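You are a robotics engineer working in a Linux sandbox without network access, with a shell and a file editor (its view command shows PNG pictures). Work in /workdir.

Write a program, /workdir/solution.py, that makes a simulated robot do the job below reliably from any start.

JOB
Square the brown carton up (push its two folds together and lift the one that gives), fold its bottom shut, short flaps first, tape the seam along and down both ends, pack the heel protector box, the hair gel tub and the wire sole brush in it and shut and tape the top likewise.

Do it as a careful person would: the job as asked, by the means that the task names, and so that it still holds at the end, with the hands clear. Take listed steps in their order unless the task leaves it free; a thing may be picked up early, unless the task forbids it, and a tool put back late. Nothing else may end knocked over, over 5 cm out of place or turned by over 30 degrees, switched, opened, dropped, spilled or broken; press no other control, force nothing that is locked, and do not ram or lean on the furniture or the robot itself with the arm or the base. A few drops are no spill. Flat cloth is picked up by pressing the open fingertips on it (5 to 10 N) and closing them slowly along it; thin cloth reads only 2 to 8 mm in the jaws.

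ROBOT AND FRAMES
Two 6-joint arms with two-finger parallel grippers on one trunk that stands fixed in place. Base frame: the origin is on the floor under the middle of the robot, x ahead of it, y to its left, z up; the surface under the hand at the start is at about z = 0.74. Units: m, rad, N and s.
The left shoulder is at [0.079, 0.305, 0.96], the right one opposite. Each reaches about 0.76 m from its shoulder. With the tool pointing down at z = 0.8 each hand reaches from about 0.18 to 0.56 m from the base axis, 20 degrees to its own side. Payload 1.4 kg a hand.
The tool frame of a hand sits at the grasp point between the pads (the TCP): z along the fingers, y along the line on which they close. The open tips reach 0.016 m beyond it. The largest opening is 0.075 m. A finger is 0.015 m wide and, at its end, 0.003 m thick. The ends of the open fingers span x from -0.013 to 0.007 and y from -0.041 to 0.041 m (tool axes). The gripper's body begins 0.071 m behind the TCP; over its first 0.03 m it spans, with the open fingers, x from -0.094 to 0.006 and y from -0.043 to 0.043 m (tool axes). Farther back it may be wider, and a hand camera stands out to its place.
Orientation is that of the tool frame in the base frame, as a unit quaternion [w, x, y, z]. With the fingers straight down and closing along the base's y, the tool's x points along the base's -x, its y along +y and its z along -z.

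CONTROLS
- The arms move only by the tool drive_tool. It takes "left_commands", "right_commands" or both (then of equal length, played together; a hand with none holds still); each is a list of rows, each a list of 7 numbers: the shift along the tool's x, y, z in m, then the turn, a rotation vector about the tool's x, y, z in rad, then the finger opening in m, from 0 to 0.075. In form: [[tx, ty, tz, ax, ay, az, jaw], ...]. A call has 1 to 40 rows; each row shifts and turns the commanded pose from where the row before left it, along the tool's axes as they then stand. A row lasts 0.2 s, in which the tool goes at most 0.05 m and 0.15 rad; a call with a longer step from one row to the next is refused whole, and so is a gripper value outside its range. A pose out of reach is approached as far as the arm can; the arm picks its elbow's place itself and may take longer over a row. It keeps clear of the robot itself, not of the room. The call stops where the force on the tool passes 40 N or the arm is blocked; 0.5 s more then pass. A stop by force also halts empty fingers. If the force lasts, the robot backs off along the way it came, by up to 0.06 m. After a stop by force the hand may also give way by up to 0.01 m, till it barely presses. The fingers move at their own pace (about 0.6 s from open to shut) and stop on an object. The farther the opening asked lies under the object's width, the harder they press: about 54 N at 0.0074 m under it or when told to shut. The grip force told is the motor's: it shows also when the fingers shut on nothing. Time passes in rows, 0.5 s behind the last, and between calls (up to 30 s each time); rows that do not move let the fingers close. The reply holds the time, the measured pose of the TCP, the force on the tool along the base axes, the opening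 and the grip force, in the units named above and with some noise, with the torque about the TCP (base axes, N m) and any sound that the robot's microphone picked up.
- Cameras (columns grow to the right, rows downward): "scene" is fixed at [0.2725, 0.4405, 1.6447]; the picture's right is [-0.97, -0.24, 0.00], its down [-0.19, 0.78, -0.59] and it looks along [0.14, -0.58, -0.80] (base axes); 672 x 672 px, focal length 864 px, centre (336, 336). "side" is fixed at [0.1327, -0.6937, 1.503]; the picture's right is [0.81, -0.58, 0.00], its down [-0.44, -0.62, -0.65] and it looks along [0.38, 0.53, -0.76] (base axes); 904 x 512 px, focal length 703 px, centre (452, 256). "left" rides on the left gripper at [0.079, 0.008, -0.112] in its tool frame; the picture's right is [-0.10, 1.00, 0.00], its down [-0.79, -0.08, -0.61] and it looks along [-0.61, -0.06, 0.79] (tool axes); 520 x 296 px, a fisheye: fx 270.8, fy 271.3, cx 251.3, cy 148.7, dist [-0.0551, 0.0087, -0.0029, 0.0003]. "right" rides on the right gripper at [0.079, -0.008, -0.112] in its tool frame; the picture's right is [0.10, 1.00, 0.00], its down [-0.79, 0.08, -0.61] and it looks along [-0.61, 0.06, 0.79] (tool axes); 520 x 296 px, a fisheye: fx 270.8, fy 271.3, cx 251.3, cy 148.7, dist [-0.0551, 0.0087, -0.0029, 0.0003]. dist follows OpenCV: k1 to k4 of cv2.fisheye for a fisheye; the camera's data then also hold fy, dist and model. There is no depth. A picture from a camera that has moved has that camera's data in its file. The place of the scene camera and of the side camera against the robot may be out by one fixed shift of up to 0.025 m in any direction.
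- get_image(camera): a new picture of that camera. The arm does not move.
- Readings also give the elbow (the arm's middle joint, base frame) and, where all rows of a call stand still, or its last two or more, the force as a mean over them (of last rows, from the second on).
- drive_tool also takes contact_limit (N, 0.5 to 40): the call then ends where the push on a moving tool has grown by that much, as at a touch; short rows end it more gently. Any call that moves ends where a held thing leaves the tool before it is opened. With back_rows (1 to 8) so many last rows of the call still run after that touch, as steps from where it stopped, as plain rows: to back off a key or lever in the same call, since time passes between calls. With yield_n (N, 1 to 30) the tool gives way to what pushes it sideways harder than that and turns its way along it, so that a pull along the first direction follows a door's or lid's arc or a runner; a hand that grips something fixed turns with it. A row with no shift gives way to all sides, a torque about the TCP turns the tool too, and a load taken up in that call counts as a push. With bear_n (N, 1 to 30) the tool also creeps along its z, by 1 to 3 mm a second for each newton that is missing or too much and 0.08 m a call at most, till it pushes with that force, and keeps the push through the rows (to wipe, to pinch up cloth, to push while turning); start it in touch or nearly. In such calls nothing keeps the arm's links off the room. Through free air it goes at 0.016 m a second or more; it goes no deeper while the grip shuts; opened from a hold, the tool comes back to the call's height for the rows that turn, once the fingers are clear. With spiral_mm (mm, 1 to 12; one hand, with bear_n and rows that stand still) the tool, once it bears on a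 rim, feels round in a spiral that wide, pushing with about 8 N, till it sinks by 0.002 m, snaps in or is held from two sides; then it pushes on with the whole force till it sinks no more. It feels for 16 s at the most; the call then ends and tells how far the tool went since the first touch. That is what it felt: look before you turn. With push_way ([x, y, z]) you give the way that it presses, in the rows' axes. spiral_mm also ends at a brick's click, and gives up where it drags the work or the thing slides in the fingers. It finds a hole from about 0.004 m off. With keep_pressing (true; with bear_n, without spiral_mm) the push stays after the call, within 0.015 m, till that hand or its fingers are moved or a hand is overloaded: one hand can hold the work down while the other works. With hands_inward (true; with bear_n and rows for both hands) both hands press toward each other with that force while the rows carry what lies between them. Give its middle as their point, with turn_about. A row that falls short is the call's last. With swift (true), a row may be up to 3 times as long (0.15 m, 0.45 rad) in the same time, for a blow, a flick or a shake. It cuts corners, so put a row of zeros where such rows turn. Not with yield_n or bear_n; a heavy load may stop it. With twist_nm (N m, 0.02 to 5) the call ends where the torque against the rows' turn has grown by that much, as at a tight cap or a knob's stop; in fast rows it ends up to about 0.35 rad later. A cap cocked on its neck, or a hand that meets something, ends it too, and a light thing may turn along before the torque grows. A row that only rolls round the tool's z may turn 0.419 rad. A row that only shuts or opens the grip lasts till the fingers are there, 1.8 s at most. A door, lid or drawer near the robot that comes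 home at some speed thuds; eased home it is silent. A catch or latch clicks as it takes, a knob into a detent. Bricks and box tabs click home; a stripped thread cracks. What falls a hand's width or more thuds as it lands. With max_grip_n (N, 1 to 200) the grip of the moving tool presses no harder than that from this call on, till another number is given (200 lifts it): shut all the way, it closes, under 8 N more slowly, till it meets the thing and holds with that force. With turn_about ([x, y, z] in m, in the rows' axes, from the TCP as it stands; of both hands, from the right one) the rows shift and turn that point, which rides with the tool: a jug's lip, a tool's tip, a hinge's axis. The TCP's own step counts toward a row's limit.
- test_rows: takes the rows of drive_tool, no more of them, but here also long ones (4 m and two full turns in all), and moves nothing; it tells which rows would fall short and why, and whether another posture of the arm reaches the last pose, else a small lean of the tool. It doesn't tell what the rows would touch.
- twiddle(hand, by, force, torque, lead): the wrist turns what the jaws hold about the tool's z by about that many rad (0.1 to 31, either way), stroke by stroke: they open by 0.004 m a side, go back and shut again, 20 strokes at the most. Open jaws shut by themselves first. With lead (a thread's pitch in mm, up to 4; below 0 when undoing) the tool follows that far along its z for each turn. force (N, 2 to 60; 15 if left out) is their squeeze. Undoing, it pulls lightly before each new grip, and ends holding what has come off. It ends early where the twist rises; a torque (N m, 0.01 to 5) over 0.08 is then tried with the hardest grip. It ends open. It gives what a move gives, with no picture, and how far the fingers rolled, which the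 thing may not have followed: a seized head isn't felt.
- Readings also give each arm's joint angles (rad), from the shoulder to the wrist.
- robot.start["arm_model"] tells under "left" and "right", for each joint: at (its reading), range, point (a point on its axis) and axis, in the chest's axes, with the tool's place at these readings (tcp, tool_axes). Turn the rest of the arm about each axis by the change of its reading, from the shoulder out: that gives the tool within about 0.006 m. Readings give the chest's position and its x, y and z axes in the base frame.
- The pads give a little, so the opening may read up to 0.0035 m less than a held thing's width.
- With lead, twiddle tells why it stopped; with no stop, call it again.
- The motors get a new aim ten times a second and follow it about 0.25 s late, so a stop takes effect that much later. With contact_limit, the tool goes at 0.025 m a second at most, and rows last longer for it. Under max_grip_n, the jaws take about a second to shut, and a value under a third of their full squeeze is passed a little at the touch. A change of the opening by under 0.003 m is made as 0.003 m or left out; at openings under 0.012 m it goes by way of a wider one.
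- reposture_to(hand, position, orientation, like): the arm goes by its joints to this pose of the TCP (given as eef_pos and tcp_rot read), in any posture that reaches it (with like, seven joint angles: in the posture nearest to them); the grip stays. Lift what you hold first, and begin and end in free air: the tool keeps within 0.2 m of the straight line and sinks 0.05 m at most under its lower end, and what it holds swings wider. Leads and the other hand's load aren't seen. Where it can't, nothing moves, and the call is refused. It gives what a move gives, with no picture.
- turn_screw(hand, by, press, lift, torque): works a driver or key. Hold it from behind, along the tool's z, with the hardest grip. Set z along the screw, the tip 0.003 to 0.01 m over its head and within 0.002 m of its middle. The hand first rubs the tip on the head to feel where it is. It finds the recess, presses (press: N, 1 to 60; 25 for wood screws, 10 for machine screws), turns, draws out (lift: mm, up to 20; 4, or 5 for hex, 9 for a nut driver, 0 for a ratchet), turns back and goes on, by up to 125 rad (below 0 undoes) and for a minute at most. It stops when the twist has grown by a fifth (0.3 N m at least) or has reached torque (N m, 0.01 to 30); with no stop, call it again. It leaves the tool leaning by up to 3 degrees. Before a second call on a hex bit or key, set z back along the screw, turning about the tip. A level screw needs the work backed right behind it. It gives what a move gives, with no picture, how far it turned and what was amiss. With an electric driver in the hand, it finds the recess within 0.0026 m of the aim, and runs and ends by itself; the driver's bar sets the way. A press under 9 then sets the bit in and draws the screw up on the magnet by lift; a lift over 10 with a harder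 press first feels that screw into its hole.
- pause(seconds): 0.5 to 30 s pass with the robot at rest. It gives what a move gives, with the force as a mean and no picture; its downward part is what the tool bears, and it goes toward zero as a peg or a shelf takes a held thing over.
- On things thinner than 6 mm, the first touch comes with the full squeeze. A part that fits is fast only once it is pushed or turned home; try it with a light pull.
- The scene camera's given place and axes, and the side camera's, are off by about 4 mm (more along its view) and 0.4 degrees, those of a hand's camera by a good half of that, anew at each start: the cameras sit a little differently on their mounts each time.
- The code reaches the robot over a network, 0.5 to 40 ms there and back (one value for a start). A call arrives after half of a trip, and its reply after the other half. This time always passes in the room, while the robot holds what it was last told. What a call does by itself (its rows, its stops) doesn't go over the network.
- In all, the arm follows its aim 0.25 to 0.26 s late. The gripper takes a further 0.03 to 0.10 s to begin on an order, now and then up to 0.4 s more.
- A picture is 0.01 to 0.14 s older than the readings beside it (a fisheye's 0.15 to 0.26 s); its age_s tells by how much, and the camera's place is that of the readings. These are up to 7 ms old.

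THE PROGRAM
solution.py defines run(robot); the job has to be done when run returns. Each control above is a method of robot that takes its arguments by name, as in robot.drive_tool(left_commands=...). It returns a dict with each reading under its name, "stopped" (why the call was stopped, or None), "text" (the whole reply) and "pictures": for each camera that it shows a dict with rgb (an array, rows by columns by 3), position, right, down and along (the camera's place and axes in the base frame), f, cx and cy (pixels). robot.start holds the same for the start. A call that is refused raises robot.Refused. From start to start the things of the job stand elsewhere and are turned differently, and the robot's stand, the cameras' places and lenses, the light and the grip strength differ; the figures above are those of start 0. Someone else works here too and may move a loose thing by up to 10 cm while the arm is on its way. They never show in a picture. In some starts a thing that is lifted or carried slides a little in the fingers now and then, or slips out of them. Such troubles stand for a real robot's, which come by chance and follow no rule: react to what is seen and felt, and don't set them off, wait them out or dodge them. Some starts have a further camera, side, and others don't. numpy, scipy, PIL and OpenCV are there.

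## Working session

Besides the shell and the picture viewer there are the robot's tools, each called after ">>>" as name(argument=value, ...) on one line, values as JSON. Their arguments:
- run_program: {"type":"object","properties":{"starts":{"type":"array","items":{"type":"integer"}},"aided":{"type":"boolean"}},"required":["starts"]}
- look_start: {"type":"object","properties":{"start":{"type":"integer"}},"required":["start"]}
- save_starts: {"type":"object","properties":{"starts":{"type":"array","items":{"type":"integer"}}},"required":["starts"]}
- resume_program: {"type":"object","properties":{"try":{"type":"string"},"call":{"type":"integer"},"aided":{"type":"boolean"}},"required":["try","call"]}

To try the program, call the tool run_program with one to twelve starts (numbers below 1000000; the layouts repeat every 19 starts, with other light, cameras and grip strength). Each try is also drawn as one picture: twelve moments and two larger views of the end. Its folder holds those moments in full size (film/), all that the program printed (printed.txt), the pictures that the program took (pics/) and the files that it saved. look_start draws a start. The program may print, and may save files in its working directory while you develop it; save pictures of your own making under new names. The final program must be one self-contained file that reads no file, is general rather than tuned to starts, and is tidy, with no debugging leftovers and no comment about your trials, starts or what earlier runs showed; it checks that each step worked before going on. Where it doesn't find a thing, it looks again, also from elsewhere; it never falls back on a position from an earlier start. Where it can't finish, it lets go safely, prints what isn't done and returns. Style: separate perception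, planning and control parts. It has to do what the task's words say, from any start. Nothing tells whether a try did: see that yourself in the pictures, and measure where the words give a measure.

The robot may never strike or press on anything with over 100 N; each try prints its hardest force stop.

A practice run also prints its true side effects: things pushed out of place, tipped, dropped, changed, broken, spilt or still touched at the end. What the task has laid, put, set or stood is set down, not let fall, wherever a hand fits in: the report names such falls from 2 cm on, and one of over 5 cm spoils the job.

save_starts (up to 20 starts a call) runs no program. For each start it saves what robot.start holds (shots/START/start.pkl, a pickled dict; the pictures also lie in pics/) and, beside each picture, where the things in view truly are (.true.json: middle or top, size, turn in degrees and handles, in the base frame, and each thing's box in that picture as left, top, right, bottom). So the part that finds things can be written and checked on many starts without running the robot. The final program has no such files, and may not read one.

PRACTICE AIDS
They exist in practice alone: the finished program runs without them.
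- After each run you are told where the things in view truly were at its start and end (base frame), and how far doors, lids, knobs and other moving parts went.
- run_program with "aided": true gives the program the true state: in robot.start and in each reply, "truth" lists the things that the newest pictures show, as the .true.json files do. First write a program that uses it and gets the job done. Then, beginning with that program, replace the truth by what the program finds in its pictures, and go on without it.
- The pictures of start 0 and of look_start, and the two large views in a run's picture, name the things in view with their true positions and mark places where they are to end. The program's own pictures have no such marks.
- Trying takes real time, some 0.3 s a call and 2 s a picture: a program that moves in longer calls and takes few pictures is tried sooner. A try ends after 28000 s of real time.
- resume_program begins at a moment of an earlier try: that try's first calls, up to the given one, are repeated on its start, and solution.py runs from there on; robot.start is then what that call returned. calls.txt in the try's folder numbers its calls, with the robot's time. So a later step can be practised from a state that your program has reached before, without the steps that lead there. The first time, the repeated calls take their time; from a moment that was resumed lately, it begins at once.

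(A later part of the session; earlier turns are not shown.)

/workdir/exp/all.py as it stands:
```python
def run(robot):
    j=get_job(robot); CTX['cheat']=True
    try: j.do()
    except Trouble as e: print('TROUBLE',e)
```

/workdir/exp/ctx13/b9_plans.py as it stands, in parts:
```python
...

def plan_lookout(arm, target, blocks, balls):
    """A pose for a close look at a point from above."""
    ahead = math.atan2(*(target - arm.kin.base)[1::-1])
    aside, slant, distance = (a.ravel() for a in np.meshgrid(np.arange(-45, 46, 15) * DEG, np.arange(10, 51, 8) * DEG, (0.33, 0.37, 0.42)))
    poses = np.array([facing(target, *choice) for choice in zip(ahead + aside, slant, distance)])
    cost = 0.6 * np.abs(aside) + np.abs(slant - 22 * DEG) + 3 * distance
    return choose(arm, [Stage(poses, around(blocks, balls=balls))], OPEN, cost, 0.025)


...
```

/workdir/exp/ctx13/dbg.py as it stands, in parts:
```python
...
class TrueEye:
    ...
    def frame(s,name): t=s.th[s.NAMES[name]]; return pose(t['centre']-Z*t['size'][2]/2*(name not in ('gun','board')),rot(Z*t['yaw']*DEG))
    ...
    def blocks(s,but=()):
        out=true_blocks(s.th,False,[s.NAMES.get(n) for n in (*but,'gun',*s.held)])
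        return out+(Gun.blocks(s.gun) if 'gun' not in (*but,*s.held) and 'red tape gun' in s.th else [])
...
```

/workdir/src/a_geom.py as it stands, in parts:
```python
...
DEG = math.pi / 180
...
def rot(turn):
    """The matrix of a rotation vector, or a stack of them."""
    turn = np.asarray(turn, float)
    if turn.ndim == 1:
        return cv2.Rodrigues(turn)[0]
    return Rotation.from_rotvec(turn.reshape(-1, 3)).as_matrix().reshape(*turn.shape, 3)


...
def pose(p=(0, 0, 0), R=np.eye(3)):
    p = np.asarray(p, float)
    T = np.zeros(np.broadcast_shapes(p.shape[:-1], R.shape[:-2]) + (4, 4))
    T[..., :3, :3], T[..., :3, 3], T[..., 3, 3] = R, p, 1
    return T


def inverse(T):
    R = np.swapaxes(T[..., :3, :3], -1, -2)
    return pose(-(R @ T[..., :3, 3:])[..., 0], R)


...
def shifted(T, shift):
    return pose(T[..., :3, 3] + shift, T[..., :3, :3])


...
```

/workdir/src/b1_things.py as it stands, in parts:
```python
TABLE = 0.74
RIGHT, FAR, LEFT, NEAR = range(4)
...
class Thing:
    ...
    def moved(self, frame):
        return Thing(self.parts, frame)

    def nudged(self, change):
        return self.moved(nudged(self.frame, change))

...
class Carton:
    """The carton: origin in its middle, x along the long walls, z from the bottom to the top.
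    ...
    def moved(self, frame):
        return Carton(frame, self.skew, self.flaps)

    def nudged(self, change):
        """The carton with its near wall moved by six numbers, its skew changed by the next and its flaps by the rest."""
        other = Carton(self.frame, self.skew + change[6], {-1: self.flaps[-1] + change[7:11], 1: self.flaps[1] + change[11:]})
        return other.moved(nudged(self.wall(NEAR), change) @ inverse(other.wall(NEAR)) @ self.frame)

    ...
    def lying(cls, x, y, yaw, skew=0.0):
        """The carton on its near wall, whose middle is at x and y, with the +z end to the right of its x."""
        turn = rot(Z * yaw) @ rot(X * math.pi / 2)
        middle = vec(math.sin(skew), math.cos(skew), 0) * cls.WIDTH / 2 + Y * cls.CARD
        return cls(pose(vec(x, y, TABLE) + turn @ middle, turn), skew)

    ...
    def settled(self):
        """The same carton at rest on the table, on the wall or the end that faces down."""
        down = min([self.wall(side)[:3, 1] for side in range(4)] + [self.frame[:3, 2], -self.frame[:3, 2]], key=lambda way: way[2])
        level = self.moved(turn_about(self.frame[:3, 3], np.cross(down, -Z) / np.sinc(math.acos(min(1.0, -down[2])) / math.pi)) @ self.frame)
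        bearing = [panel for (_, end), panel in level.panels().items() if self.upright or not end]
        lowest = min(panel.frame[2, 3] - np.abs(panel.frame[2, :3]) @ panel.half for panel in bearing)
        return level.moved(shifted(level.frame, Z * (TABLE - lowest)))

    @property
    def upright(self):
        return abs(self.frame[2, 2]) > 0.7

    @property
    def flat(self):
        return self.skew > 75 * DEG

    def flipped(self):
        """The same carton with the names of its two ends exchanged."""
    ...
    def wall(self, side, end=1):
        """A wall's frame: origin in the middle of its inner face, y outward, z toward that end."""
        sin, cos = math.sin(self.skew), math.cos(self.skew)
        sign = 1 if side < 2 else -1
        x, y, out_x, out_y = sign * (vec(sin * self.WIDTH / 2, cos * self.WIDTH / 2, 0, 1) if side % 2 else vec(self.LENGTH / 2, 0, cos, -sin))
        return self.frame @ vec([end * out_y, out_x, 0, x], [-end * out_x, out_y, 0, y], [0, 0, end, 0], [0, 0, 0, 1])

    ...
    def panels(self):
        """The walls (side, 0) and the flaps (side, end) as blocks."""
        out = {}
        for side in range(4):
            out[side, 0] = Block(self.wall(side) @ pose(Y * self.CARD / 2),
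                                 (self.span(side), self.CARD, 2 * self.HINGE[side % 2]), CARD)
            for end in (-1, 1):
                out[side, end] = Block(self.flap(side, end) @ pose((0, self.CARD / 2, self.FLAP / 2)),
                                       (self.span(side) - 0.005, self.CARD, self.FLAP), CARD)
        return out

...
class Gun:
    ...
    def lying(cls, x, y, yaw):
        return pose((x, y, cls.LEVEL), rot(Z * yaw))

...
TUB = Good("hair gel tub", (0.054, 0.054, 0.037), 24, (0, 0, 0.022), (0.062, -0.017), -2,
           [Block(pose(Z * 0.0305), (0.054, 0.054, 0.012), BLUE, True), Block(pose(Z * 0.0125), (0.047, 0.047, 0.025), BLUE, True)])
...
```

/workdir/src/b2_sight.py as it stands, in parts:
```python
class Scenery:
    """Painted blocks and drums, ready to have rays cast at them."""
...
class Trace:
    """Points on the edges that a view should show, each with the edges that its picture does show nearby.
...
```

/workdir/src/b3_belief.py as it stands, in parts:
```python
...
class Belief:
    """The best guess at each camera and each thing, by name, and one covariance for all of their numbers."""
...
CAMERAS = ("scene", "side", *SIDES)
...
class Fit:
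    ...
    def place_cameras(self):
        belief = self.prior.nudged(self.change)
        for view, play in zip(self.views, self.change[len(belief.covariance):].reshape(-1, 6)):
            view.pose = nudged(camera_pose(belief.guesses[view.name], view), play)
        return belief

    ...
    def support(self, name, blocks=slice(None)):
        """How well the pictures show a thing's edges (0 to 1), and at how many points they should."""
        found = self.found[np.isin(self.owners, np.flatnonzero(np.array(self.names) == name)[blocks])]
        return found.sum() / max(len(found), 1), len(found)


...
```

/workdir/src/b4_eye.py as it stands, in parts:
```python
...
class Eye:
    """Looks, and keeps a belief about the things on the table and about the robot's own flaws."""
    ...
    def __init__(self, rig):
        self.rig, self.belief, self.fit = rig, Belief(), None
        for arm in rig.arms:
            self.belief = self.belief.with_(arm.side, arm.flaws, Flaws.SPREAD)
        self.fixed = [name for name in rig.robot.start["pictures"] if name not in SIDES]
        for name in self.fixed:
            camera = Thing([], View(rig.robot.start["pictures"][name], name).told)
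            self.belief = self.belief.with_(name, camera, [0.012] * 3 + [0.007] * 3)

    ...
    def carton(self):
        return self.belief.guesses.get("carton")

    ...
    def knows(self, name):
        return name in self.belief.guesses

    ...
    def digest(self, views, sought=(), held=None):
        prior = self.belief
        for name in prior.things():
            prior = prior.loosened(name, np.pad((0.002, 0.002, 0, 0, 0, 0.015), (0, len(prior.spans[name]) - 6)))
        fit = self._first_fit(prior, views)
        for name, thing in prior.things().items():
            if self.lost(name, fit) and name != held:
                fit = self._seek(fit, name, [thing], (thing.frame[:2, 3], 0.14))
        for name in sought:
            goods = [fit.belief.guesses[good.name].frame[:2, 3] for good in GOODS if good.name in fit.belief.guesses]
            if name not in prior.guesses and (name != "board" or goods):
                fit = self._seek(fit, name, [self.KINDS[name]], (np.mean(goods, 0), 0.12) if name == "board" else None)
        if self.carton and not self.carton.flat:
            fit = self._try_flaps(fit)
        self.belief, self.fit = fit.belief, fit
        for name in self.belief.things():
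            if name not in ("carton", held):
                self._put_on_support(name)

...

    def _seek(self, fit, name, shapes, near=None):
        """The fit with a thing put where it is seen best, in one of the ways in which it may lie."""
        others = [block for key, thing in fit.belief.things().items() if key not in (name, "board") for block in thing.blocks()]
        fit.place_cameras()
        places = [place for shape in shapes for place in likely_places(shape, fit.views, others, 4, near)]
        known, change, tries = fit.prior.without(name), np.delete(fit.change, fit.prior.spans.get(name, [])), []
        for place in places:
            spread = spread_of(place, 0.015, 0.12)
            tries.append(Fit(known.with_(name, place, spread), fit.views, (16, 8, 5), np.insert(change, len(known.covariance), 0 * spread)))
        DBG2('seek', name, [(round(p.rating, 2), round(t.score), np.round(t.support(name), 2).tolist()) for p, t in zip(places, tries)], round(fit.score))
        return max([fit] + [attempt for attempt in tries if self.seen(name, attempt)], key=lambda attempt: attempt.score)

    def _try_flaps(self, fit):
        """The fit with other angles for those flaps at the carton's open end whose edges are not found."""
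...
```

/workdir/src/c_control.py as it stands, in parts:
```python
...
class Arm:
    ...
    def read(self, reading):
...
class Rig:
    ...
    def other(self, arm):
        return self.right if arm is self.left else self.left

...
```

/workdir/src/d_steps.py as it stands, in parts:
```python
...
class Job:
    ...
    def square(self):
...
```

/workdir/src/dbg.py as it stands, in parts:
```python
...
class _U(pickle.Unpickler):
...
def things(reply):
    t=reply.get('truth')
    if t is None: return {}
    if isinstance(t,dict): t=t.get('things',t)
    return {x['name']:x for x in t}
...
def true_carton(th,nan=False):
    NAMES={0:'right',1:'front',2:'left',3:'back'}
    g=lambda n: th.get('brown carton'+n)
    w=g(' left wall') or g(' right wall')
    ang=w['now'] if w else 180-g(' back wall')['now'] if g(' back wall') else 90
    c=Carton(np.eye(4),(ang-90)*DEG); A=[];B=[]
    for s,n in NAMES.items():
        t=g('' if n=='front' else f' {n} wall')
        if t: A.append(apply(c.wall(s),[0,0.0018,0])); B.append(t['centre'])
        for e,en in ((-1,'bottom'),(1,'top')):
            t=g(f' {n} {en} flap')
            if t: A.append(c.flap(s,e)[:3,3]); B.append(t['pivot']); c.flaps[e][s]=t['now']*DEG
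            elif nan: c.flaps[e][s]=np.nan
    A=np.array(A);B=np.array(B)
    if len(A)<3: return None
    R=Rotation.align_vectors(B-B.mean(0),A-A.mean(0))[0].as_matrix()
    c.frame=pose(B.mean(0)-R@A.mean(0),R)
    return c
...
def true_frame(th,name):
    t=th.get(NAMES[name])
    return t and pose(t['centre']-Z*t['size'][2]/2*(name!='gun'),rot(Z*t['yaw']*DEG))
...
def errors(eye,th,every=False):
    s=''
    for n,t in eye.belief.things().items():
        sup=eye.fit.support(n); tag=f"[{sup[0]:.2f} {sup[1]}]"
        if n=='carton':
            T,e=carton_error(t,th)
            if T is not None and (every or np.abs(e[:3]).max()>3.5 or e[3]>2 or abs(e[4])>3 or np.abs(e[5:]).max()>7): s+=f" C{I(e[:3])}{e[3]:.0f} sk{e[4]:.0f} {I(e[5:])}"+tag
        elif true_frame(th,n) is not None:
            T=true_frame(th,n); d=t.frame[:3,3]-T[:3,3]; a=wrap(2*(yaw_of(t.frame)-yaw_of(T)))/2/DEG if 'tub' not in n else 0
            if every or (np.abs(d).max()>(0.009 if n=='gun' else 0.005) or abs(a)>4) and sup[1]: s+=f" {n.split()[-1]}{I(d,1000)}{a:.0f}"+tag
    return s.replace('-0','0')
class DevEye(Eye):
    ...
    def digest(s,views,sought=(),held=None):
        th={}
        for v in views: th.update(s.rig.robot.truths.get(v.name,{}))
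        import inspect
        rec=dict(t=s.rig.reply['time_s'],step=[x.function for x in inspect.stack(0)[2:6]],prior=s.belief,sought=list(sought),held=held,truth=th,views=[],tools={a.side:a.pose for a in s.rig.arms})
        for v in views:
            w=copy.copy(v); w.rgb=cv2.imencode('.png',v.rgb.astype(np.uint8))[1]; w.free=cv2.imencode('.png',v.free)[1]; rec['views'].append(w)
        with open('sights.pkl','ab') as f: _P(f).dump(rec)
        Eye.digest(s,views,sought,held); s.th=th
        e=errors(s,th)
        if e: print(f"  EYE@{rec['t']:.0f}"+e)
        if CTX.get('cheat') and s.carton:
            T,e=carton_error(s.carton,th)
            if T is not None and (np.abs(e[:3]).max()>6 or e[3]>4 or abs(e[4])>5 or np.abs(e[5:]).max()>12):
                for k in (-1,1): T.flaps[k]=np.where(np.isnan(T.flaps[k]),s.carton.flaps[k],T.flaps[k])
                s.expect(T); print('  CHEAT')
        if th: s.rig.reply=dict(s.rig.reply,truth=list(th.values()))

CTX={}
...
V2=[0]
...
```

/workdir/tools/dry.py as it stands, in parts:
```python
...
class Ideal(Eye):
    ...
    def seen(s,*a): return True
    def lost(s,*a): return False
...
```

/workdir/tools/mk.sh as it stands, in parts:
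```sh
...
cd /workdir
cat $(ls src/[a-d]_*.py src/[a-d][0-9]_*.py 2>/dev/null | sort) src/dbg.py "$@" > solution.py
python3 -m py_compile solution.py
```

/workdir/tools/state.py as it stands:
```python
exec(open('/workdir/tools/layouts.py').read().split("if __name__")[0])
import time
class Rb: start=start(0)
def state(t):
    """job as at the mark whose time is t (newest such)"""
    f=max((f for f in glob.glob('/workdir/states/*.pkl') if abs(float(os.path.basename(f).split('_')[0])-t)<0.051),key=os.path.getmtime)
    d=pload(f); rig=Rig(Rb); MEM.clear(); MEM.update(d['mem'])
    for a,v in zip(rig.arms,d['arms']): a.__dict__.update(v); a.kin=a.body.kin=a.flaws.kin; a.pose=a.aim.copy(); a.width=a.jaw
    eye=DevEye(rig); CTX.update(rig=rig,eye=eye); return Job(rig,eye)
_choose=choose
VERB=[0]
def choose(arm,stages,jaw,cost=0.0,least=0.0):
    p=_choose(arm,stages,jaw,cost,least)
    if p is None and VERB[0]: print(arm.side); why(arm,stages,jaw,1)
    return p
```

>>> run_program(starts=[0,2,7], aided=true)

```text
start 0: the program crashed; ended at 217 s after 187 calls; force stops 0; side effects: none; picture: runs/092_start0/film.png
truly, at the start (base frame, m): brown carton middle [0.43, -0.27, 0.742], turned -58.0 degrees; heel protector box middle [0.326, 0.103, 0.764], turned -165.0 degrees; brown carton inside top [0.394, -0.292, 0.808], turned -58.0 degrees; hair gel tub middle [0.406, 0.044, 0.766], turned -168.0 degrees; wire sole brush middle [0.383, -0.042, 0.761], turned -171.0 degrees; brown carton front bottom flap middle [0.361, -0.312, 0.742], turned to 0.0 degrees (shut 90.0, open 0.0); brown carton left bottom flap middle [0.346, -0.28, 0.748], turned to 0.0 degrees (shut 90.0, open 0.0); brown carton back bottom flap middle [0.429, -0.423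, 0.75], turned to 0.0 degrees (shut 90.0, open 0.0); brown carton left wall middle [0.412, -0.24, 0.748], turned to 2.0 degrees (shut 90.0, open 0.0); brown carton back wall middle [0.498, -0.381, 0.75], turned to 178.0 degrees (shut 90.0, open 0.0); brown carton left top flap middle [0.478, -0.199, 0.748], turned to 0.0 degrees (shut 90.0, open 0.0); brown carton front top flap middle [0.499, -0.227, 0.742], turned to 0.0 degrees (shut 90.0, open 0.0); brown carton back top flap middle [0.567, -0.338, 0.75], turned to 0.0 degrees (shut 90.0, open 0.0); red tape gun middle [0.46, -0.673, 0.769], turned 5.0 degrees; goods board middle [0.366, 0.038, 0.744], turned -168.0 degrees; carton leaflet middle [0.785, -0.317, 0.873], turned -107.0 degrees
truly, at the end (base frame, m): brown carton middle [0.386, -0.253, 0.854], turned -51.0 degrees; heel protector box middle [0.326, 0.103, 0.764], turned -165.0 degrees; brown carton inside top [0.438, -0.211, 0.896], turned -51.0 degrees; hair gel tub middle [0.406, 0.044, 0.766], turned -168.0 degrees; wire sole brush middle [0.383, -0.042, 0.761], turned -171.0 degrees; brown carton left bottom flap middle [0.396, -0.161, 0.899], turned to 88.6 degrees (shut 90.0, open 0.0); brown carton left wall middle [0.376, -0.134, 0.854], turned to 87.0 degrees (shut 90.0, open 0.0); brown carton front bottom flap middle [0.386, -0.253, 0.935], turned to -1.4 degrees (shut 90.0, open 0.0); brown carton back bottom flap middle [0.495, -0.173, 0.935], turned to -1.4 degrees (shut 90.0, open 0.0); brown carton back wall middle [0.494, -0.174, 0.854], turned to 93.0 degrees (shut 90.0, open 0.0); brown carton left top flap middle [0.376, -0.134, 0.777], turned to 0.0 degrees (shut 90.0, open 0.0); brown carton right bottom flap middle [0.498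, -0.284, 0.93], turned to 17.8 degrees (shut 90.0, open 0.0); red tape gun middle [0.387, -0.651, 0.769], turned 25.0 degrees; brown carton front top flap middle [0.386, -0.253, 0.773], turned to 0.4 degrees (shut 90.0, open 0.0); brown carton right wall middle [0.504, -0.293, 0.854], turned to 87.0 degrees (shut 90.0, open 0.0); brown carton back top flap middle [0.494, -0.174, 0.773], turned to -0.5 degrees (shut 90.0, open 0.0)
truly, parts that move: brown carton front bottom flap turns from 90 (shut) to 0 (open) degrees: 0 at the start, -11.4 to 0.1 on the way, -1.4 at the end; brown carton left bottom flap turns from 90 (shut) to 0 (open) degrees: 0 at the start, 0 to 156.3 on the way, 88.6 at the end; brown carton back bottom flap turns from 90 (shut) to 0 (open) degrees: 0 at the start, -11.2 to 3.8 on the way, -1.4 at the end; brown carton left wall turns from 90 (shut) to 0 (open) degrees: 2 at the start, 2 to 135 on the way, 87 at the end; brown carton back wall turns from 90 (shut) to 0 (open) degrees: 178 at the start, 45 to 178 on the way, 93 at the end; brown carton left top flap turns from 90 (shut) to 0 (open) degrees: 0 at the start, 0 to 0 on the way, 0 at the end; brown carton front top flap turns from 90 (shut) to 0 (open) degrees: 0 at the start, -1.4 to 3.4 on the way, 0.4 at the end; brown carton back top flap turns from 90 (shut) to 0 (open) degrees: 0 at the start, -0.6 to 1.7 on the way, -0.5 at the end
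linalg/_linalg.py:2431: RuntimeWarning: invalid value encountered in det
  r = _umath_linalg.det(a, signature=signature)
Traceback (most recent call last):
  File "solution.py", line 2556, in run
    try: j.do()
         ~~~~^^
  File "solution.py", line 2311, in do
    self.shut()
    ~~~~~~~~~^^
  File "solution.py", line 2320, in shut
    self.crease_left_flap()
    ~~~~~~~~~~~~~~~~~~~~~^^
  File "solution.py", line 2142, in crease_left_flap
    self.inspect(self.carton.folded({LEFT: 85 * DEG, RIGHT: 15 * DEG}), left)
    ~~~~~~~~~~~~^^^^^^^^^^^^^^^^^^^^^^^^^^^^^^^^^^^^^^^^^^^^^^^^^^^^^^^^^^^^^
  File "solution.py", line 1932, in inspect
    self.eye.look()
    ~~~~~~~~~~~~~^^
  File "solution.py", line 891, in look
    self.digest([self._view(name, held is None) for name in (*self.fixed, *hands)], sought, held)
    ~~~~~~~~~~~^^^^^^^^^^^^^^^^^^^^^^^^^^^^^^^^^^^^^^^^^^^^^^^^^^^^^^^^^^^^^^^^^^^^^^^^^^^^^^^^^^
  File "solution.py", line 2526, in digest
    e=errors(s,th)
  File "solution.py", line 2505, in errors
    T,e=carton_error(t,th)
        ~~~~~~~~~~~~^^^^^^
  File "solution.py", line 2499, in carton_error
    return t,np.concatenate([(c.frame[:3,3]-t.frame[:3,3])*1000,[gap(c.frame,t.frame)[1]/DEG,(c.skew-t.skew)/DEG],np.nan_to_num(c.flaps[1]-t.flaps[1])/DEG])
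                                                                 ~~~^^^^^^^^^^^^^^^^^
  File "solution.py", line 83, in gap
    float(np.linalg.norm(rotvec(A[:3, :3].T @ B[:3, :3]))))
                         ~~~~~~^^^^^^^^^^^^^^^^^^^^^^^^^
  File "solution.py", line 39, in rotvec
    return Rotation.from_matrix(R).as_rotvec()
           ~~~~~~~~~~~~~~~~~~~~^^^
  File "scipy/spatial/transform/_rotation.pyx", line 1159, in scipy.spatial.transform._rotation.Rotation.from_matrix
numpy.linalg.LinAlgError: SVD did not converge

start 2: the program ran to its end; ended at 249 s after 213 calls; force stops 0; side effects: none; picture: runs/092_start2/film.png
truly, at the start (base frame, m): brown carton middle [0.501, -0.06, 0.742], turned -72.0 degrees; heel protector box middle [0.501, 0.189, 0.764], turned -93.0 degrees; brown carton inside top [0.461, -0.073, 0.808], turned -72.0 degrees; hair gel tub middle [0.582, 0.246, 0.766], turned -96.0 degrees; wire sole brush middle [0.656, 0.198, 0.761], turned -99.0 degrees; brown carton left bottom flap middle [0.417, -0.051, 0.748], turned to 0.0 degrees (shut 90.0, open 0.0); brown carton front bottom flap middle [0.424, -0.086, 0.742], turned to 0.0 degrees (shut 90.0, open 0.0); brown carton back bottom flap middle [0.464, -0.209, 0.75], turned to 0.0 degrees (shut 90.0, open 0.0); brown carton left wall middle [0.491, -0.027, 0.748], turned to 2.0 degrees (shut 90.0, open 0.0); brown carton right bottom flap middle [0.479, -0.241, 0.744], turned to -0.0 degrees (shut 90.0, open 0.0); brown carton back wall middle [0.542, -0.184, 0.75], turned to 178.0 degrees (shut 90.0, open 0.0); goods board middle [0.575, 0.207, 0.744], turned -96.0 degrees; brown carton left top flap middle [0.564, -0.003, 0.748], turned to 0.0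 degrees (shut 90.0, open 0.0); brown carton right wall middle [0.553, -0.217, 0.744], turned to 2.0 degrees (shut 90.0, open 0.0); brown carton front top flap middle [0.579, -0.035, 0.742], turned to 0.0 degrees (shut 90.0, open 0.0); brown carton back top flap middle [0.619, -0.159, 0.75], turned to 0.0 degrees (shut 90.0, open 0.0)
truly, at the end (base frame, m): brown carton middle [0.446, -0.136, 0.742], turned -103.0 degrees; heel protector box middle [0.501, 0.189, 0.764], turned -93.0 degrees; brown carton inside top [0.405, -0.127, 0.808], turned -103.0 degrees; hair gel tub middle [0.582, 0.246, 0.766], turned -96.0 degrees; wire sole brush middle [0.656, 0.198, 0.761], turned -99.0 degrees; brown carton back bottom flap middle [0.338, -0.245, 0.75], turned to 0.5 degrees (shut 90.0, open 0.0); brown carton back wall middle [0.417, -0.263, 0.75], turned to 178.0 degrees (shut 90.0, open 0.0); brown carton right bottom flap middle [0.334, -0.28, 0.744], turned to -0.1 degrees (shut 90.0, open 0.0); brown carton front bottom flap middle [0.367, -0.118, 0.742], turned to 0.0 degrees (shut 90.0, open 0.0); brown carton right wall middle [0.409, -0.297, 0.744], turned to 2.0 degrees (shut 90.0, open 0.0); brown carton left bottom flap middle [0.378, -0.085, 0.748], turned to 0.4 degrees (shut 90.0, open 0.0); brown carton left wall middle [0.454, -0.102, 0.748], turned to 2.0 degrees (shut 90.0, open 0.0); brown carton back top flap middle [0.496, -0.281, 0.75], turned to 0.4 degrees (shut 90.0, open 0.0); brown carton right top flap middle [0.485, -0.314, 0.744], turned to 0.0 degrees (shut 90.0, open 0.0); brown carton front top flap middle [0.525, -0.154, 0.742], turned to 0.3 degrees (shut 90.0, open 0.0); brown carton left top flap middle [0.529, -0.119, 0.748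], turned to 0.0 degrees (shut 90.0, open 0.0)
truly, parts that move: brown carton left bottom flap turns from 90 (shut) to 0 (open) degrees: 0 at the start, 0 to 1.7 on the way, 0.4 at the end; brown carton front bottom flap turns from 90 (shut) to 0 (open) degrees: 0 at the start, -1.3 to 0.1 on the way, 0 at the end; brown carton back bottom flap turns from 90 (shut) to 0 (open) degrees: 0 at the start, 0 to 0.5 on the way, 0.5 at the end; brown carton left wall turns from 90 (shut) to 0 (open) degrees: 2 at the start, 2 to 2 on the way, 2 at the end; brown carton right bottom flap turns from 90 (shut) to 0 (open) degrees: -0 at the start, -0.1 to -0 on the way, -0.1 at the end; brown carton back wall turns from 90 (shut) to 0 (open) degrees: 178 at the start, 178 to 178 on the way, 178 at the end; brown carton left top flap turns from 90 (shut) to 0 (open) degrees: 0 at the start, 0 to 0 on the way, 0 at the end; brown carton right wall turns from 90 (shut) to 0 (open) degrees: 2 at the start, 2 to 2 on the way, 2 at the end
  EYE@7 C(33 23 -30)64 sk88 (0 0 0 0)[0.80 537]
  CHEAT
  EYE@11 C(-26 -13 31)61 sk-91 (-7 0 -38 4)[0.11 969] box(1 8 -1)0[0.69 41] tub(2 9 0)0[0.67 61] brush(2 9 0)0[0.62 105]
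  CHEAT
  EYE@22 gun(3 11 0)1[0.53 456] box(2 14 -1)-1[0.49 100] tub(4 12 1)0[0.44 107] brush(4 13 1)0[0.43 164] board(4 11 0)0[0.55 229] C(2 10 0)0 sk0 (0 0 0 0)[0.69 648]
  CHEAT
  EYE@29 box(3 10 -1)-1[0.55 67] tub(4 9 1)0[0.52 51] brush(4 10 1)0[0.63 105] C(2 7 0)0 sk0 (0 0 0 0)[0.79 758]
  CHEAT
  EYE@33 box(2 9 -1)0[0.60 72] tub(3 8 1)0[0.65 62] brush(4 9 1)0[0.62 105] board(3 7 0)0[0.68 151] C(2 7 0)0 sk0 (0 0 0 0)[0.80 490]
  CHEAT
gun (0.44, 0.0538, 0.061)
took gun 0.0218 (-62 18 -1)
  EYE@51 box(1 9 -1)0[0.45 116] tub(2 8 1)0[0.44 96] brush(3 8 1)0[0.47 155] board(2 7 0)0[0.57 234]
  EYE@56 box(1 8 0)0[0.41 103] tub(2 8 1)0[0.41 70] brush(3 8 1)0[0.47 143] C(4 -12 5)0 sk0 (0 0 0 0)[0.71 791]
  CHEAT
<t57.3 c52>   EYE@80 box(1 8 0)0[0.41 93] tub(2 8 1)0[0.45 86] brush(3 8 1)0[0.49 180] C(0 5 0)0 sk0 (0 -1 -1 0)[0.62 753]
slid (430 -183) -96 for (435 -195) -99 (-31 0) (0 0)
<t81.2 c70> wider -0.082
  EYE@118 box(2 8 0)0[0.39 104] tub(2 8 1)0[0.46 95] brush(3 8 1)0[0.49 155] C(1 24 60)3 sk-75 (42 17 15 -15)[0.17 976]
  CHEAT
[squared] c(426 -206 746) yaw-98 z(-99 13 0) sk88 +(0 0 0 0)
  EYE@143 box(2 8 0)0[0.40 93] tub(2 8 1)0[0.44 85] brush(4 8 1)0[0.47 177] C(1 5 0)0 sk0 (0 0 -1 1)[0.61 765]
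slid (433 -186) -99 for (435 -195) -99 (-31 0) (0 0)
<t144.2 c123> wider -0.08
  EYE@183 box(2 8 0)0[0.38 103] tub(2 8 1)0[0.45 97] brush(3 8 1)0[0.49 155] C(4 24 60)4 sk-77 (39 0 16 -24)[0.18 933]
  CHEAT
[squared] c(430 -213 746) yaw-104 z(-97 23 0) sk88 +(0 0 0 0)
  EYE@209 box(2 7 0)0[0.40 94] tub(3 8 1)0[0.43 86] brush(3 8 1)0[0.49 177] C(0 5 0)0 sk0 (0 0 -1 1)[0.62 761]
slid (436 -184) -100 for (435 -195) -99 (-31 0) (0 0)
<t210.1 c177> wider -0.083
  EYE@248 box(2 7 0)0[0.39 98] tub(3 8 1)0[0.48 97] brush(3 8 1)0[0.48 155] C(3 12 61)2 sk-79 (31 3 -8 -22)[0.18 978]
  CHEAT
[squared] c(432 -200 746) yaw-103 z(-97 22 0) sk88 +(0 0 0 0)
TROUBLE the carton does not open

start 7: the program crashed; ended at 25 s after 21 calls; force stops 0; side effects: none; picture: runs/092_start7/film.png
truly, at the start (base frame, m): brown carton middle [0.346, -0.212, 0.742], turned -65.0 degrees; heel protector box middle [0.439, 0.009, 0.764], turned 12.0 degrees; brown carton inside top [0.307, -0.23, 0.808], turned -65.0 degrees; hair gel tub middle [0.363, 0.072, 0.766], turned 9.0 degrees; wire sole brush middle [0.389, 0.157, 0.761], turned 6.0 degrees; brown carton left bottom flap middle [0.261, -0.213, 0.748], turned to 0.0 degrees (shut 90.0, open 0.0); brown carton front bottom flap middle [0.272, -0.247, 0.742], turned to 0.0 degrees (shut 90.0, open 0.0); brown carton left wall middle [0.331, -0.181, 0.748], turned to 2.0 degrees (shut 90.0, open 0.0); brown carton back bottom flap middle [0.327, -0.365, 0.75], turned to 0.0 degrees (shut 90.0, open 0.0); brown carton back wall middle [0.401, -0.33, 0.75], turned to 178.0 degrees (shut 90.0, open 0.0); brown carton right bottom flap middle [0.346, -0.395, 0.744], turned to -0.0 degrees (shut 90.0, open 0.0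); brown carton left top flap middle [0.401, -0.148, 0.748], turned to 0.0 degrees (shut 90.0, open 0.0); brown carton front top flap middle [0.419, -0.178, 0.742], turned to 0.0 degrees (shut 90.0, open 0.0); brown carton right wall middle [0.416, -0.362, 0.744], turned to 2.0 degrees (shut 90.0, open 0.0); brown carton back top flap middle [0.474, -0.296, 0.75], turned to 0.0 degrees (shut 90.0, open 0.0); brown carton right top flap middle [0.486, -0.329, 0.744], turned to -0.0 degrees (shut 90.0, open 0.0)
truly, at the end (base frame, m): brown carton middle [0.346, -0.212, 0.742], turned -65.0 degrees; heel protector box middle [0.439, 0.009, 0.764], turned 12.0 degrees; brown carton inside top [0.307, -0.23, 0.808], turned -65.0 degrees; hair gel tub middle [0.363, 0.072, 0.766], turned 9.0 degrees; wire sole brush middle [0.389, 0.157, 0.761], turned 6.0 degrees; brown carton front bottom flap middle [0.272, -0.247, 0.742], turned to 0.0 degrees (shut 90.0, open 0.0); brown carton back bottom flap middle [0.327, -0.365, 0.75], turned to 0.0 degrees (shut 90.0, open 0.0); brown carton left bottom flap middle [0.261, -0.213, 0.748], turned to 0.0 degrees (shut 90.0, open 0.0); brown carton back wall middle [0.401, -0.33, 0.75], turned to 178.0 degrees (shut 90.0, open 0.0); brown carton left wall middle [0.331, -0.181, 0.748], turned to 2.0 degrees (shut 90.0, open 0.0); brown carton right bottom flap middle [0.346, -0.395, 0.744], turned to -0.0 degrees (shut 90.0, open 0.0); brown carton right wall middle [0.416, -0.362, 0.744], turned to 2.0 degrees (shut 90.0, open 0.0); brown carton front top flap middle [0.419, -0.178, 0.742], turned to 0.0 degrees (shut 90.0, open 0.0); brown carton back top flap middle [0.474, -0.296, 0.75], turned to 0.0 degrees (shut 90.0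, open 0.0); brown carton left top flap middle [0.401, -0.148, 0.748], turned to 0.0 degrees (shut 90.0, open 0.0); brown carton right top flap middle [0.486, -0.329, 0.744], turned to -0.0 degrees (shut 90.0, open 0.0)
truly, parts that move: brown carton left bottom flap turns from 90 (shut) to 0 (open) degrees: 0 at the start, 0 to 0 on the way, 0 at the end; brown carton front bottom flap turns from 90 (shut) to 0 (open) degrees: 0 at the start, 0 to 0 on the way, 0 at the end; brown carton left wall turns from 90 (shut) to 0 (open) degrees: 2 at the start, 2 to 2 on the way, 2 at the end; brown carton back bottom flap turns from 90 (shut) to 0 (open) degrees: 0 at the start, 0 to 0 on the way, 0 at the end; brown carton back wall turns from 90 (shut) to 0 (open) degrees: 178 at the start, 178 to 178 on the way, 178 at the end; brown carton right bottom flap turns from 90 (shut) to 0 (open) degrees: -0 at the start, -0 to -0 on the way, -0 at the end; brown carton left top flap turns from 90 (shut) to 0 (open) degrees: 0 at the start, 0 to 0 on the way, 0 at the end; brown carton front top flap turns from 90 (shut) to 0 (open) degrees: 0 at the start, 0 to 0 on the way, 0 at the end
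rame)
solution.py:329: RuntimeWarning: invalid value encountered in matmul
  return other.moved(nudged(self.wall(NEAR), change) @ inverse(other.wall(NEAR)) @ self.frame)
  r = _umath_linalg.det(a, signature=signature)
Traceback (most recent call last):
  File "solution.py", line 2556, in run
    try: j.do()
         ~~~~^^
  File "solution.py", line 2303, in do
    self.survey()
    ~~~~~~~~~~~^^
  File "solution.py", line 1948, in survey
    eye.look([arm.side], eye.KINDS)
    ~~~~~~~~^^^^^^^^^^^^^^^^^^^^^^^
  File "solution.py", line 891, in look
    self.digest([self._view(name, held is None) for name in (*self.fixed, *hands)], sought, held)
    ~~~~~~~~~~~^^^^^^^^^^^^^^^^^^^^^^^^^^^^^^^^^^^^^^^^^^^^^^^^^^^^^^^^^^^^^^^^^^^^^^^^^^^^^^^^^^
  File "solution.py", line 2526, in digest
    e=errors(s,th)
  File "solution.py", line 2505, in errors
    T,e=carton_error(t,th)
        ~~~~~~~~~~~~^^^^^^
  File "solution.py", line 2499, in carton_error
    return t,np.concatenate([(c.frame[:3,3]-t.frame[:3,3])*1000,[gap(c.frame,t.frame)[1]/DEG,(c.skew-t.skew)/DEG],np.nan_to_num(c.flaps[1]-t.flaps[1])/DEG])
                                                                 ~~~^^^^^^^^^^^^^^^^^
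  File "solution.py", line 83, in gap
    float(np.linalg.norm(rotvec(A[:3, :3].T @ B[:3, :3]))))
                         ~~~~~~^^^^^^^^^^^^^^^^^^^^^^^^^
  File "solution.py", line 39, in rotvec
    return Rotation.from_matrix(R).as_rotvec()
           ~~~~~~~~~~~~~~~~~~~~^^^
  File "scipy/spatial/transform/_rotation.pyx", line 1159, in scipy.spatial.transform._rotation.Rotation.from_matrix
numpy.linalg.LinAlgError: SVD did not converge
```

```bash
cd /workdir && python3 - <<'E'
def sub(f,a,b,n=1):
    s=open(f).read(); assert a in s,(f,a); open(f,'w').write(s.replace(a,b,n))
d='src/dbg.py'
sub(d,"if g(' back wall') else 90\n","if g(' back wall') else None\n    if ang is None: return None\n")
sub(d,"    if len(A)<3: return None\n","    if len(A)<3 or np.linalg.svd(A-A.mean(0))[1][1]<0.03: return None\n")
E
cat > tools/replay.py <<'E'
"""offline replay of recorded looks: python3 tools/replay.py RUN [chain] [t ...]"""
exec(open('/workdir/tools/state.py').read())
import sys
def sights(run):
    out=[]
    with open(f'/workdir/runs/{run}/sights.pkl','rb') as f:
        while True:
            try: out.append(_U(f).load())
            except EOFError: return out
def views_of(d,cams=CAMERAS):
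    out=[]
    for v in d['views']:
        if v.name in cams: w=copy.copy(v); w.rgb=np.float32(cv2.imdecode(v.rgb,1)); w.free=cv2.imdecode(v.free,0); out.append(w)
    return out
def redo(d,cams=CAMERAS,prior=None):
    eye=Eye.__new__(Eye); eye.belief=prior or d['prior']; eye.digest(views_of(d,cams),d['sought'],d['held']); return eye
def show(fit,k=1.0,cams=CAMERAS,only=None):
    ims=[]; fit.place_cameras()
    S=Scenery([b for t in fit.belief.things().values() for b in t.blocks()])
    for v in fit.views:
        if v.name not in cams: continue
        t=Trace(v,S,4); f=(t.weights*np.exp(-0.5*t.offsets**2/1.44)).sum(1)
        im=cv2.resize(np.clip(v.rgb[:,:,::-1],0,255).astype(np.uint8),None,fx=k,fy=k,interpolation=cv2.INTER_CUBIC)
        for q,g in zip(t.pixels,f): cv2.circle(im,tuple(np.int32((q+.5)*k*16)),14,(0,255,0) if g>0.25 else (0,0,255),-1,cv2.LINE_AA,4)
        px=t.pixels if only is None else t.pixels[np.array(fit.names)[t.owners]==only]
        if (v.stance is None or only) and len(px):
            lo=np.maximum(px.min(0)*k-25,0).astype(int); hi=(px.max(0)*k+25).astype(int); im=im[lo[1]:hi[1],lo[0]:hi[0]]
        if len(px): ims.append(im)
    return ims
def tile(ims,f='/workdir/tmp/a.png',width=1500):
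    rows=[[]]
    for im in ims:
        if sum(i.shape[1] for i in rows[-1])+im.shape[1]>width: rows.append([])
        rows[-1].append(im)
    rows=[np.hstack([np.pad(i,((0,max(j.shape[0] for j in r)-i.shape[0]),(0,0),(0,0))) for i in r]) for r in rows if r]
    w=max(r.shape[1] for r in rows); cv2.imwrite(f,np.vstack([np.pad(r,((0,0),(0,w-r.shape[1]),(0,0))) for r in rows]))
if __name__=='__main__':
    L=sights(sys.argv[1]); ts=[float(a) for a in sys.argv[2:] if a[0].isdigit()]; cams=[c for c in CAMERAS if '-'+c not in sys.argv]; V2[0]='-v' in sys.argv; ims=[]
    for d in L:
        if ts and min(abs(d['t']-t) for t in ts)>0.6: continue
        t0=time.time(); eye=redo(d,cams); print(f"{d['t']:.0f}",d['step'][1 if d['step'][0] in('inspect','glance') else 0],errors(eye,d['truth'],bool(ts)),f'{time.time()-t0:.1f}s')
        if ts: ims+=show(eye.fit,1.5 if '-c' in sys.argv else 1,only='carton' if '-c' in sys.argv else None)
    if ims: tile(ims)
E
cat runs/092_start7/printed.txt | head -12 | cut -c1-200; cat runs/092_start0/printed.txt | head -40 | cut -c1-200; python3 -W error tools/replay.py 092_start7 2>&1 | tail -12 | cut -c1-200
```

```text
  EYE@11 C(4 0 0)0 sk0 (0 0 0 0)[0.77 410]
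solution.py:329: RuntimeWarning: overflow encountered in matmul
  return other.moved(nudged(self.wall(NEAR), change) @ inverse(other.wall(NEAR)) @ self.frame)
solution.py:329: RuntimeWarning: invalid value encountered in matmul
  return other.moved(nudged(self.wall(NEAR), change) @ inverse(other.wall(NEAR)) @ self.frame)
numpy/linalg/_linalg.py:2431: RuntimeWarning: invalid value encountered in det
  r = _umath_linalg.det(a, signature=signature)
Traceback (most recent call last):
gun (0.43, 0.0607, 0.0612)
took gun 0.0218 (-59 18 19)
  EYE@48 C(-2 -6 -5)1 sk0 (0 0 0 -1)[0.80 758]
  CHEAT
<t49.0 c50> slid (443 -221) -99 for (450 -210) -99 (-59 -2) (0 0)
  EYE@96 C(-2 -8 6)0 sk0 (0 0 -1 0)[0.80 843]
  CHEAT
slid (457 -208) -102 for (450 -210) -99 (-31 0) (0 0)
<t97.3 c83> wider -0.012
[squared] c(454 -228 808) yaw-102 z(-98 21 0) sk7 +(0 0 0 0)
<t136.9 c119> carry right c(440 -210 854) yaw-56 z(0 0 100) sk7 +(-1 -1 0 2) -(-1 -0 -0 -1) (0.25, 0.0285, 0.0329)
[free] c(448 -215 854) yaw-55  sk10 +(0 1 0 0)
<t159.5 c134> [braced] c(433 -219 854) yaw-46  sk9 +(40 -4 0 0)
[jam] c(438 -233 854) yaw-48  sk7 +(43 -2 69 -11)
[jam] c(438 -227 854) yaw-47  sk5 +(42 -1 73 -8)
[pinched 0.0261] c(437 -212 855) yaw-48 z(0 1 100) sk-1 +(15 -1 156 -1)
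solution.py:51: RuntimeWarning: overflow encountered in matmul
  return pose(-(R @ T[..., :3, 3:])[..., 0], R)
solution.py:329: RuntimeWarning: overflow encountered in matmul
  return other.moved(nudged(self.wall(NEAR), change) @ inverse(other.wall(NEAR)) @ self.frame)
solution.py:329: RuntimeWarning: invalid value encountered in matmul
  return other.moved(nudged(self.wall(NEAR), change) @ inverse(other.wall(NEAR)) @ self.frame)
numpy/linalg/_linalg.py:2431: RuntimeWarning: invalid value encountered in det
  r = _umath_linalg.det(a, signature=signature)
Traceback (most recent call last):
  File "solution.py", line 2556, in run
    try: j.do()
         ~~~~^^
  File "solution.py", line 2311, in do
  File "/workdir/src/b4_eye.py", line 158, in _put_on_support
    self.belief = self.belief.pinned(name, number, change, 0.001 if number == 2 else 0.005)
                  ~~~~~~~~~~~~~~~~~~^^^^^^^^^^^^^^^^^^^^^^^^^^^^^^^^^^^^^^^^^^^^^^^^^^^^^^^
  File "/workdir/src/b3_belief.py", line 70, in pinned
    other = self.nudged(gain * change)
  File "/workdir/src/b3_belief.py", line 63, in nudged
    other.guesses = {name: guess.nudged(change[self.spans[name]]) for name, guess in self.guesses.items()}
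                           ~~~~~~~~~~~~^^^^^^^^^^^^^^^^^^^^^^^^^^
  File "/workdir/src/b1_things.py", line 58, in nudged
    return other.moved(nudged(self.wall(NEAR), change) @ inverse(other.wall(NEAR)) @ self.frame)
                       ~~~~~~~~~~~~~~~~~~~~~~~~~~~~~~~~^~~~~~~~~~~~~~~~~~~~~~~~~~~
RuntimeWarning: overflow encountered in matmul
```

```bash
cd /workdir && python3 - <<'E'
def sub(f,a,b,n=1):
    s=open(f).read(); assert a in s,(f,a); open(f,'w').write(s.replace(a,b,n))
sub('src/b1_things.py','''        other = Carton(self.frame, self.skew + change[6], {-1: self.flaps[-1] + change[7:11], 1: self.flaps[1] + change[11:]})
        return other.moved(nudged(self.wall(NEAR), change) @ inverse(other.wall(NEAR)) @ self.frame)''','''        other = Carton(np.eye(4), self.skew + change[6], {-1: self.flaps[-1] + change[7:11], 1: self.flaps[1] + change[11:]})
        return other.moved(nudged(self.wall(NEAR), change) @ inverse(other.wall(NEAR)))''')
d='src/dbg.py'
sub(d,'''    s=''
    for n,t in eye.belief.things().items():
''','''    s=''
    for n in (TUB.name,'board'):
        if eye.knows(n) and true_frame(th,n) is not None and eye.fit.support(n)[0]>0.4: CTX['gauge']=(eye.frame(n)-true_frame(th,n))[:3,3]*(1,1,0)
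    g=CTX.get('gauge',np.zeros(3))
    for n,t in eye.belief.things().items():
        t=t.moved(shifted(t.frame,-g))
''')
s=open(d).read(); i=s.index("        if CTX.get('cheat')"); j=s.index("        if th: s.rig.reply"); open(d,'w').write(s[:i]+s[j:])
sub('exp/all.py',"; CTX['cheat']=True","")
E
python3 - <<'E'
exec(open('/workdir/tools/replay.py').read().split("if __name__")[0])
L=sights('092_start0'); ims=[]
for d in L[-2:]:
    p=d['prior']; c=p.guesses['carton']; c.frame=pose(c.frame[:3,3],Rotation.from_matrix(c.frame[:3,:3]).as_matrix())
    t0=time.time(); eye=redo(d); print(errors(eye,d['truth'],True),time.time()-t0); ims+=show(eye.fit,1.5,only='carton')
tile(ims)
E
```

```text
 box(0 1 0)0[0.66 51] tub(0 0 0)0[0.71 73] brush(1 0 1)0[0.66 157] C(0 0 0)0 sk0 (-1 0 1 0)[0.64 740] 0.19756770133972168
 box(0 1 0)0[0.75 131] tub(0 0 0)0[0.71 87] brush(0 0 1)0[0.65 124] gun(1 -1 0)0[0.55 124] C(0 0 -1)0 sk0 (-2 -1 1 0)[0.58 1172] 0.20385408401489258
```

View /workdir/tmp/a.png

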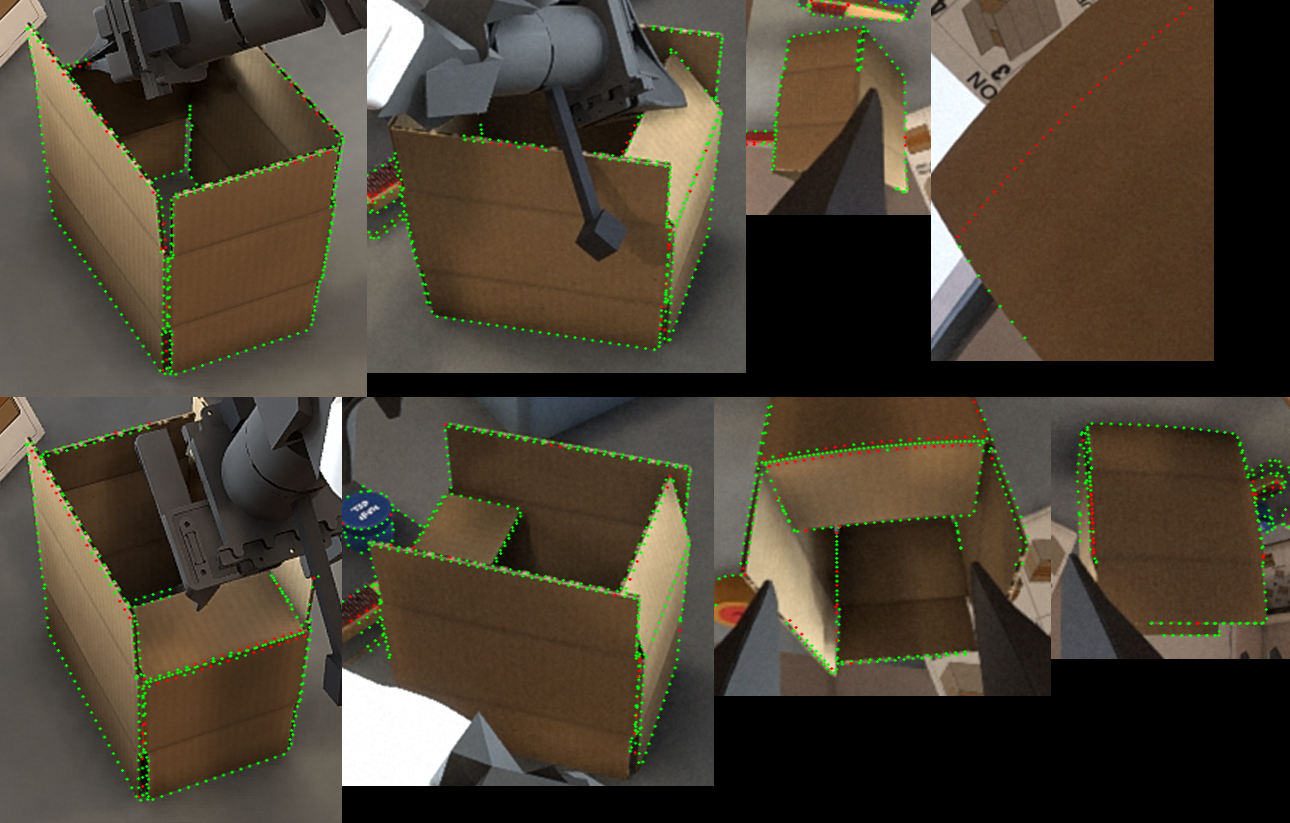

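```bash
cd /workdir && python3 - <<'E'
def sub(f,a,b,n=1):
    s=open(f).read(); assert a in s,(f,a); open(f,'w').write(s.replace(a,b,n))
e='src/b4_eye.py'
sub(e,'''        self.rig, self.belief, self.fit = rig, Belief(), None
''','''        self.rig, self.belief, self.fit, self.last_seen = rig, Belief(), None, None
''')
sub(e,'''            if self.lost(name, fit) and name != held:
                fit = self._seek(fit, name, [thing], (thing.frame[:2, 3], 0.14))
''','''            if name == "carton":
                fit = self._follow_carton(fit, thing)
            elif self.lost(name, fit) and name != held:
                fit = self._seek(fit, name, [thing], (thing.frame[:2, 3], 0.14))
''')
sub(e,'''        if self.carton and not self.carton.flat:
            fit = self._try_flaps(fit)
        self.belief, self.fit = fit.belief, fit
''','''        self.belief, self.fit = fit.belief, fit
        if self.seen("carton"):
            self.last_seen = self.carton
''')
sub(e,'''    def _seek(self, fit, name, shapes, near=None):
''','''    def _follow_carton(self, fit, expected):
        """The fit with the carton as expected, or else as it was before, or else in any way in which it may have fallen."""
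        for shapes, distance in (([expected, self.last_seen or expected], 0.12), (expected.ways_to_rest(), 0.25)):
            fit = self._try_flaps(fit)
            support, count = fit.support("carton")
            if support > 0.48 or count < self.ENOUGH:
                return fit
            fit = self._seek(fit, "carton", shapes, (expected.frame[:2, 3], distance))
        return self._try_flaps(fit)

    def _seek(self, fit, name, shapes, near=None):
''')
sub(e,'''        for side in range(4):
            support, count = fit.support("carton", [3''','''        for side in () if fit.prior.guesses["carton"].flat else range(4):
            support, count = fit.support("carton", [3''')
sub('src/b1_things.py','''    @property
    def upright(self):''','''    def ways_to_rest(self):
        """The carton on each of its faces and, unless an end is shut, also lying less square."""
        ways = [self.moved(pose(self.frame[:3, 3], rot(turn * 90 * DEG))).settled() for turn in (0 * X, X, 2 * X, -X, Y, -Y)]
        if max(self.flaps[end].min() for end in (-1, 1)) < 45 * DEG:
            ways += [Carton.lying(*self.frame[:2, 3], 0, skew * DEG) for skew in (30, 60, 88)]
        return ways

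    @property
    def upright(self):''')
sub('src/b9_plans.py','(0.33, 0.37, 0.42)','(0.33, 0.37, 0.42, 0.47)')
sub('src/b9_plans.py','''def plan_lookout(arm, target, blocks, balls):
    """A pose for a close look at a point from above."""''','''def plan_lookout(arm, target, blocks, balls):
    """A pose for a close look at a point from above, and from farther off if it is in the middle of a tall thing."""''')
sub('src/b9_plans.py','+ 3 * distance\n','+ 3 * np.abs(distance - 0.33 - (target[2] - TABLE))\n')
sub('tools/replay.py',"eye.belief=prior or d['prior'];","eye.belief=prior or d['prior']; eye.last_seen=d.get('last_seen');")
sub('src/dbg.py',"prior=s.belief,sought","prior=s.belief,last_seen=s.last_seen,sought")
E
python3 tools/replay.py 092_start2 118 | cut -c1-250; python3 tools/dry.py 21 && tools/mk.sh exp/all.py
```

```text
118 squeeze  box(-1 0 0)0[0.41 105] tub(0 0 1)0[0.46 95] brush(1 0 1)0[0.48 155] C(-2 -2 0)0 sk0 (0 -1 0 0)[0.61 780] 17.8s
21 (5 -0 -2) (-3 0 -0) [put gun] [put gun] [put heel] [put hair] [put wire] [put gun] done 373 calls 640 s; cpu 18 
```

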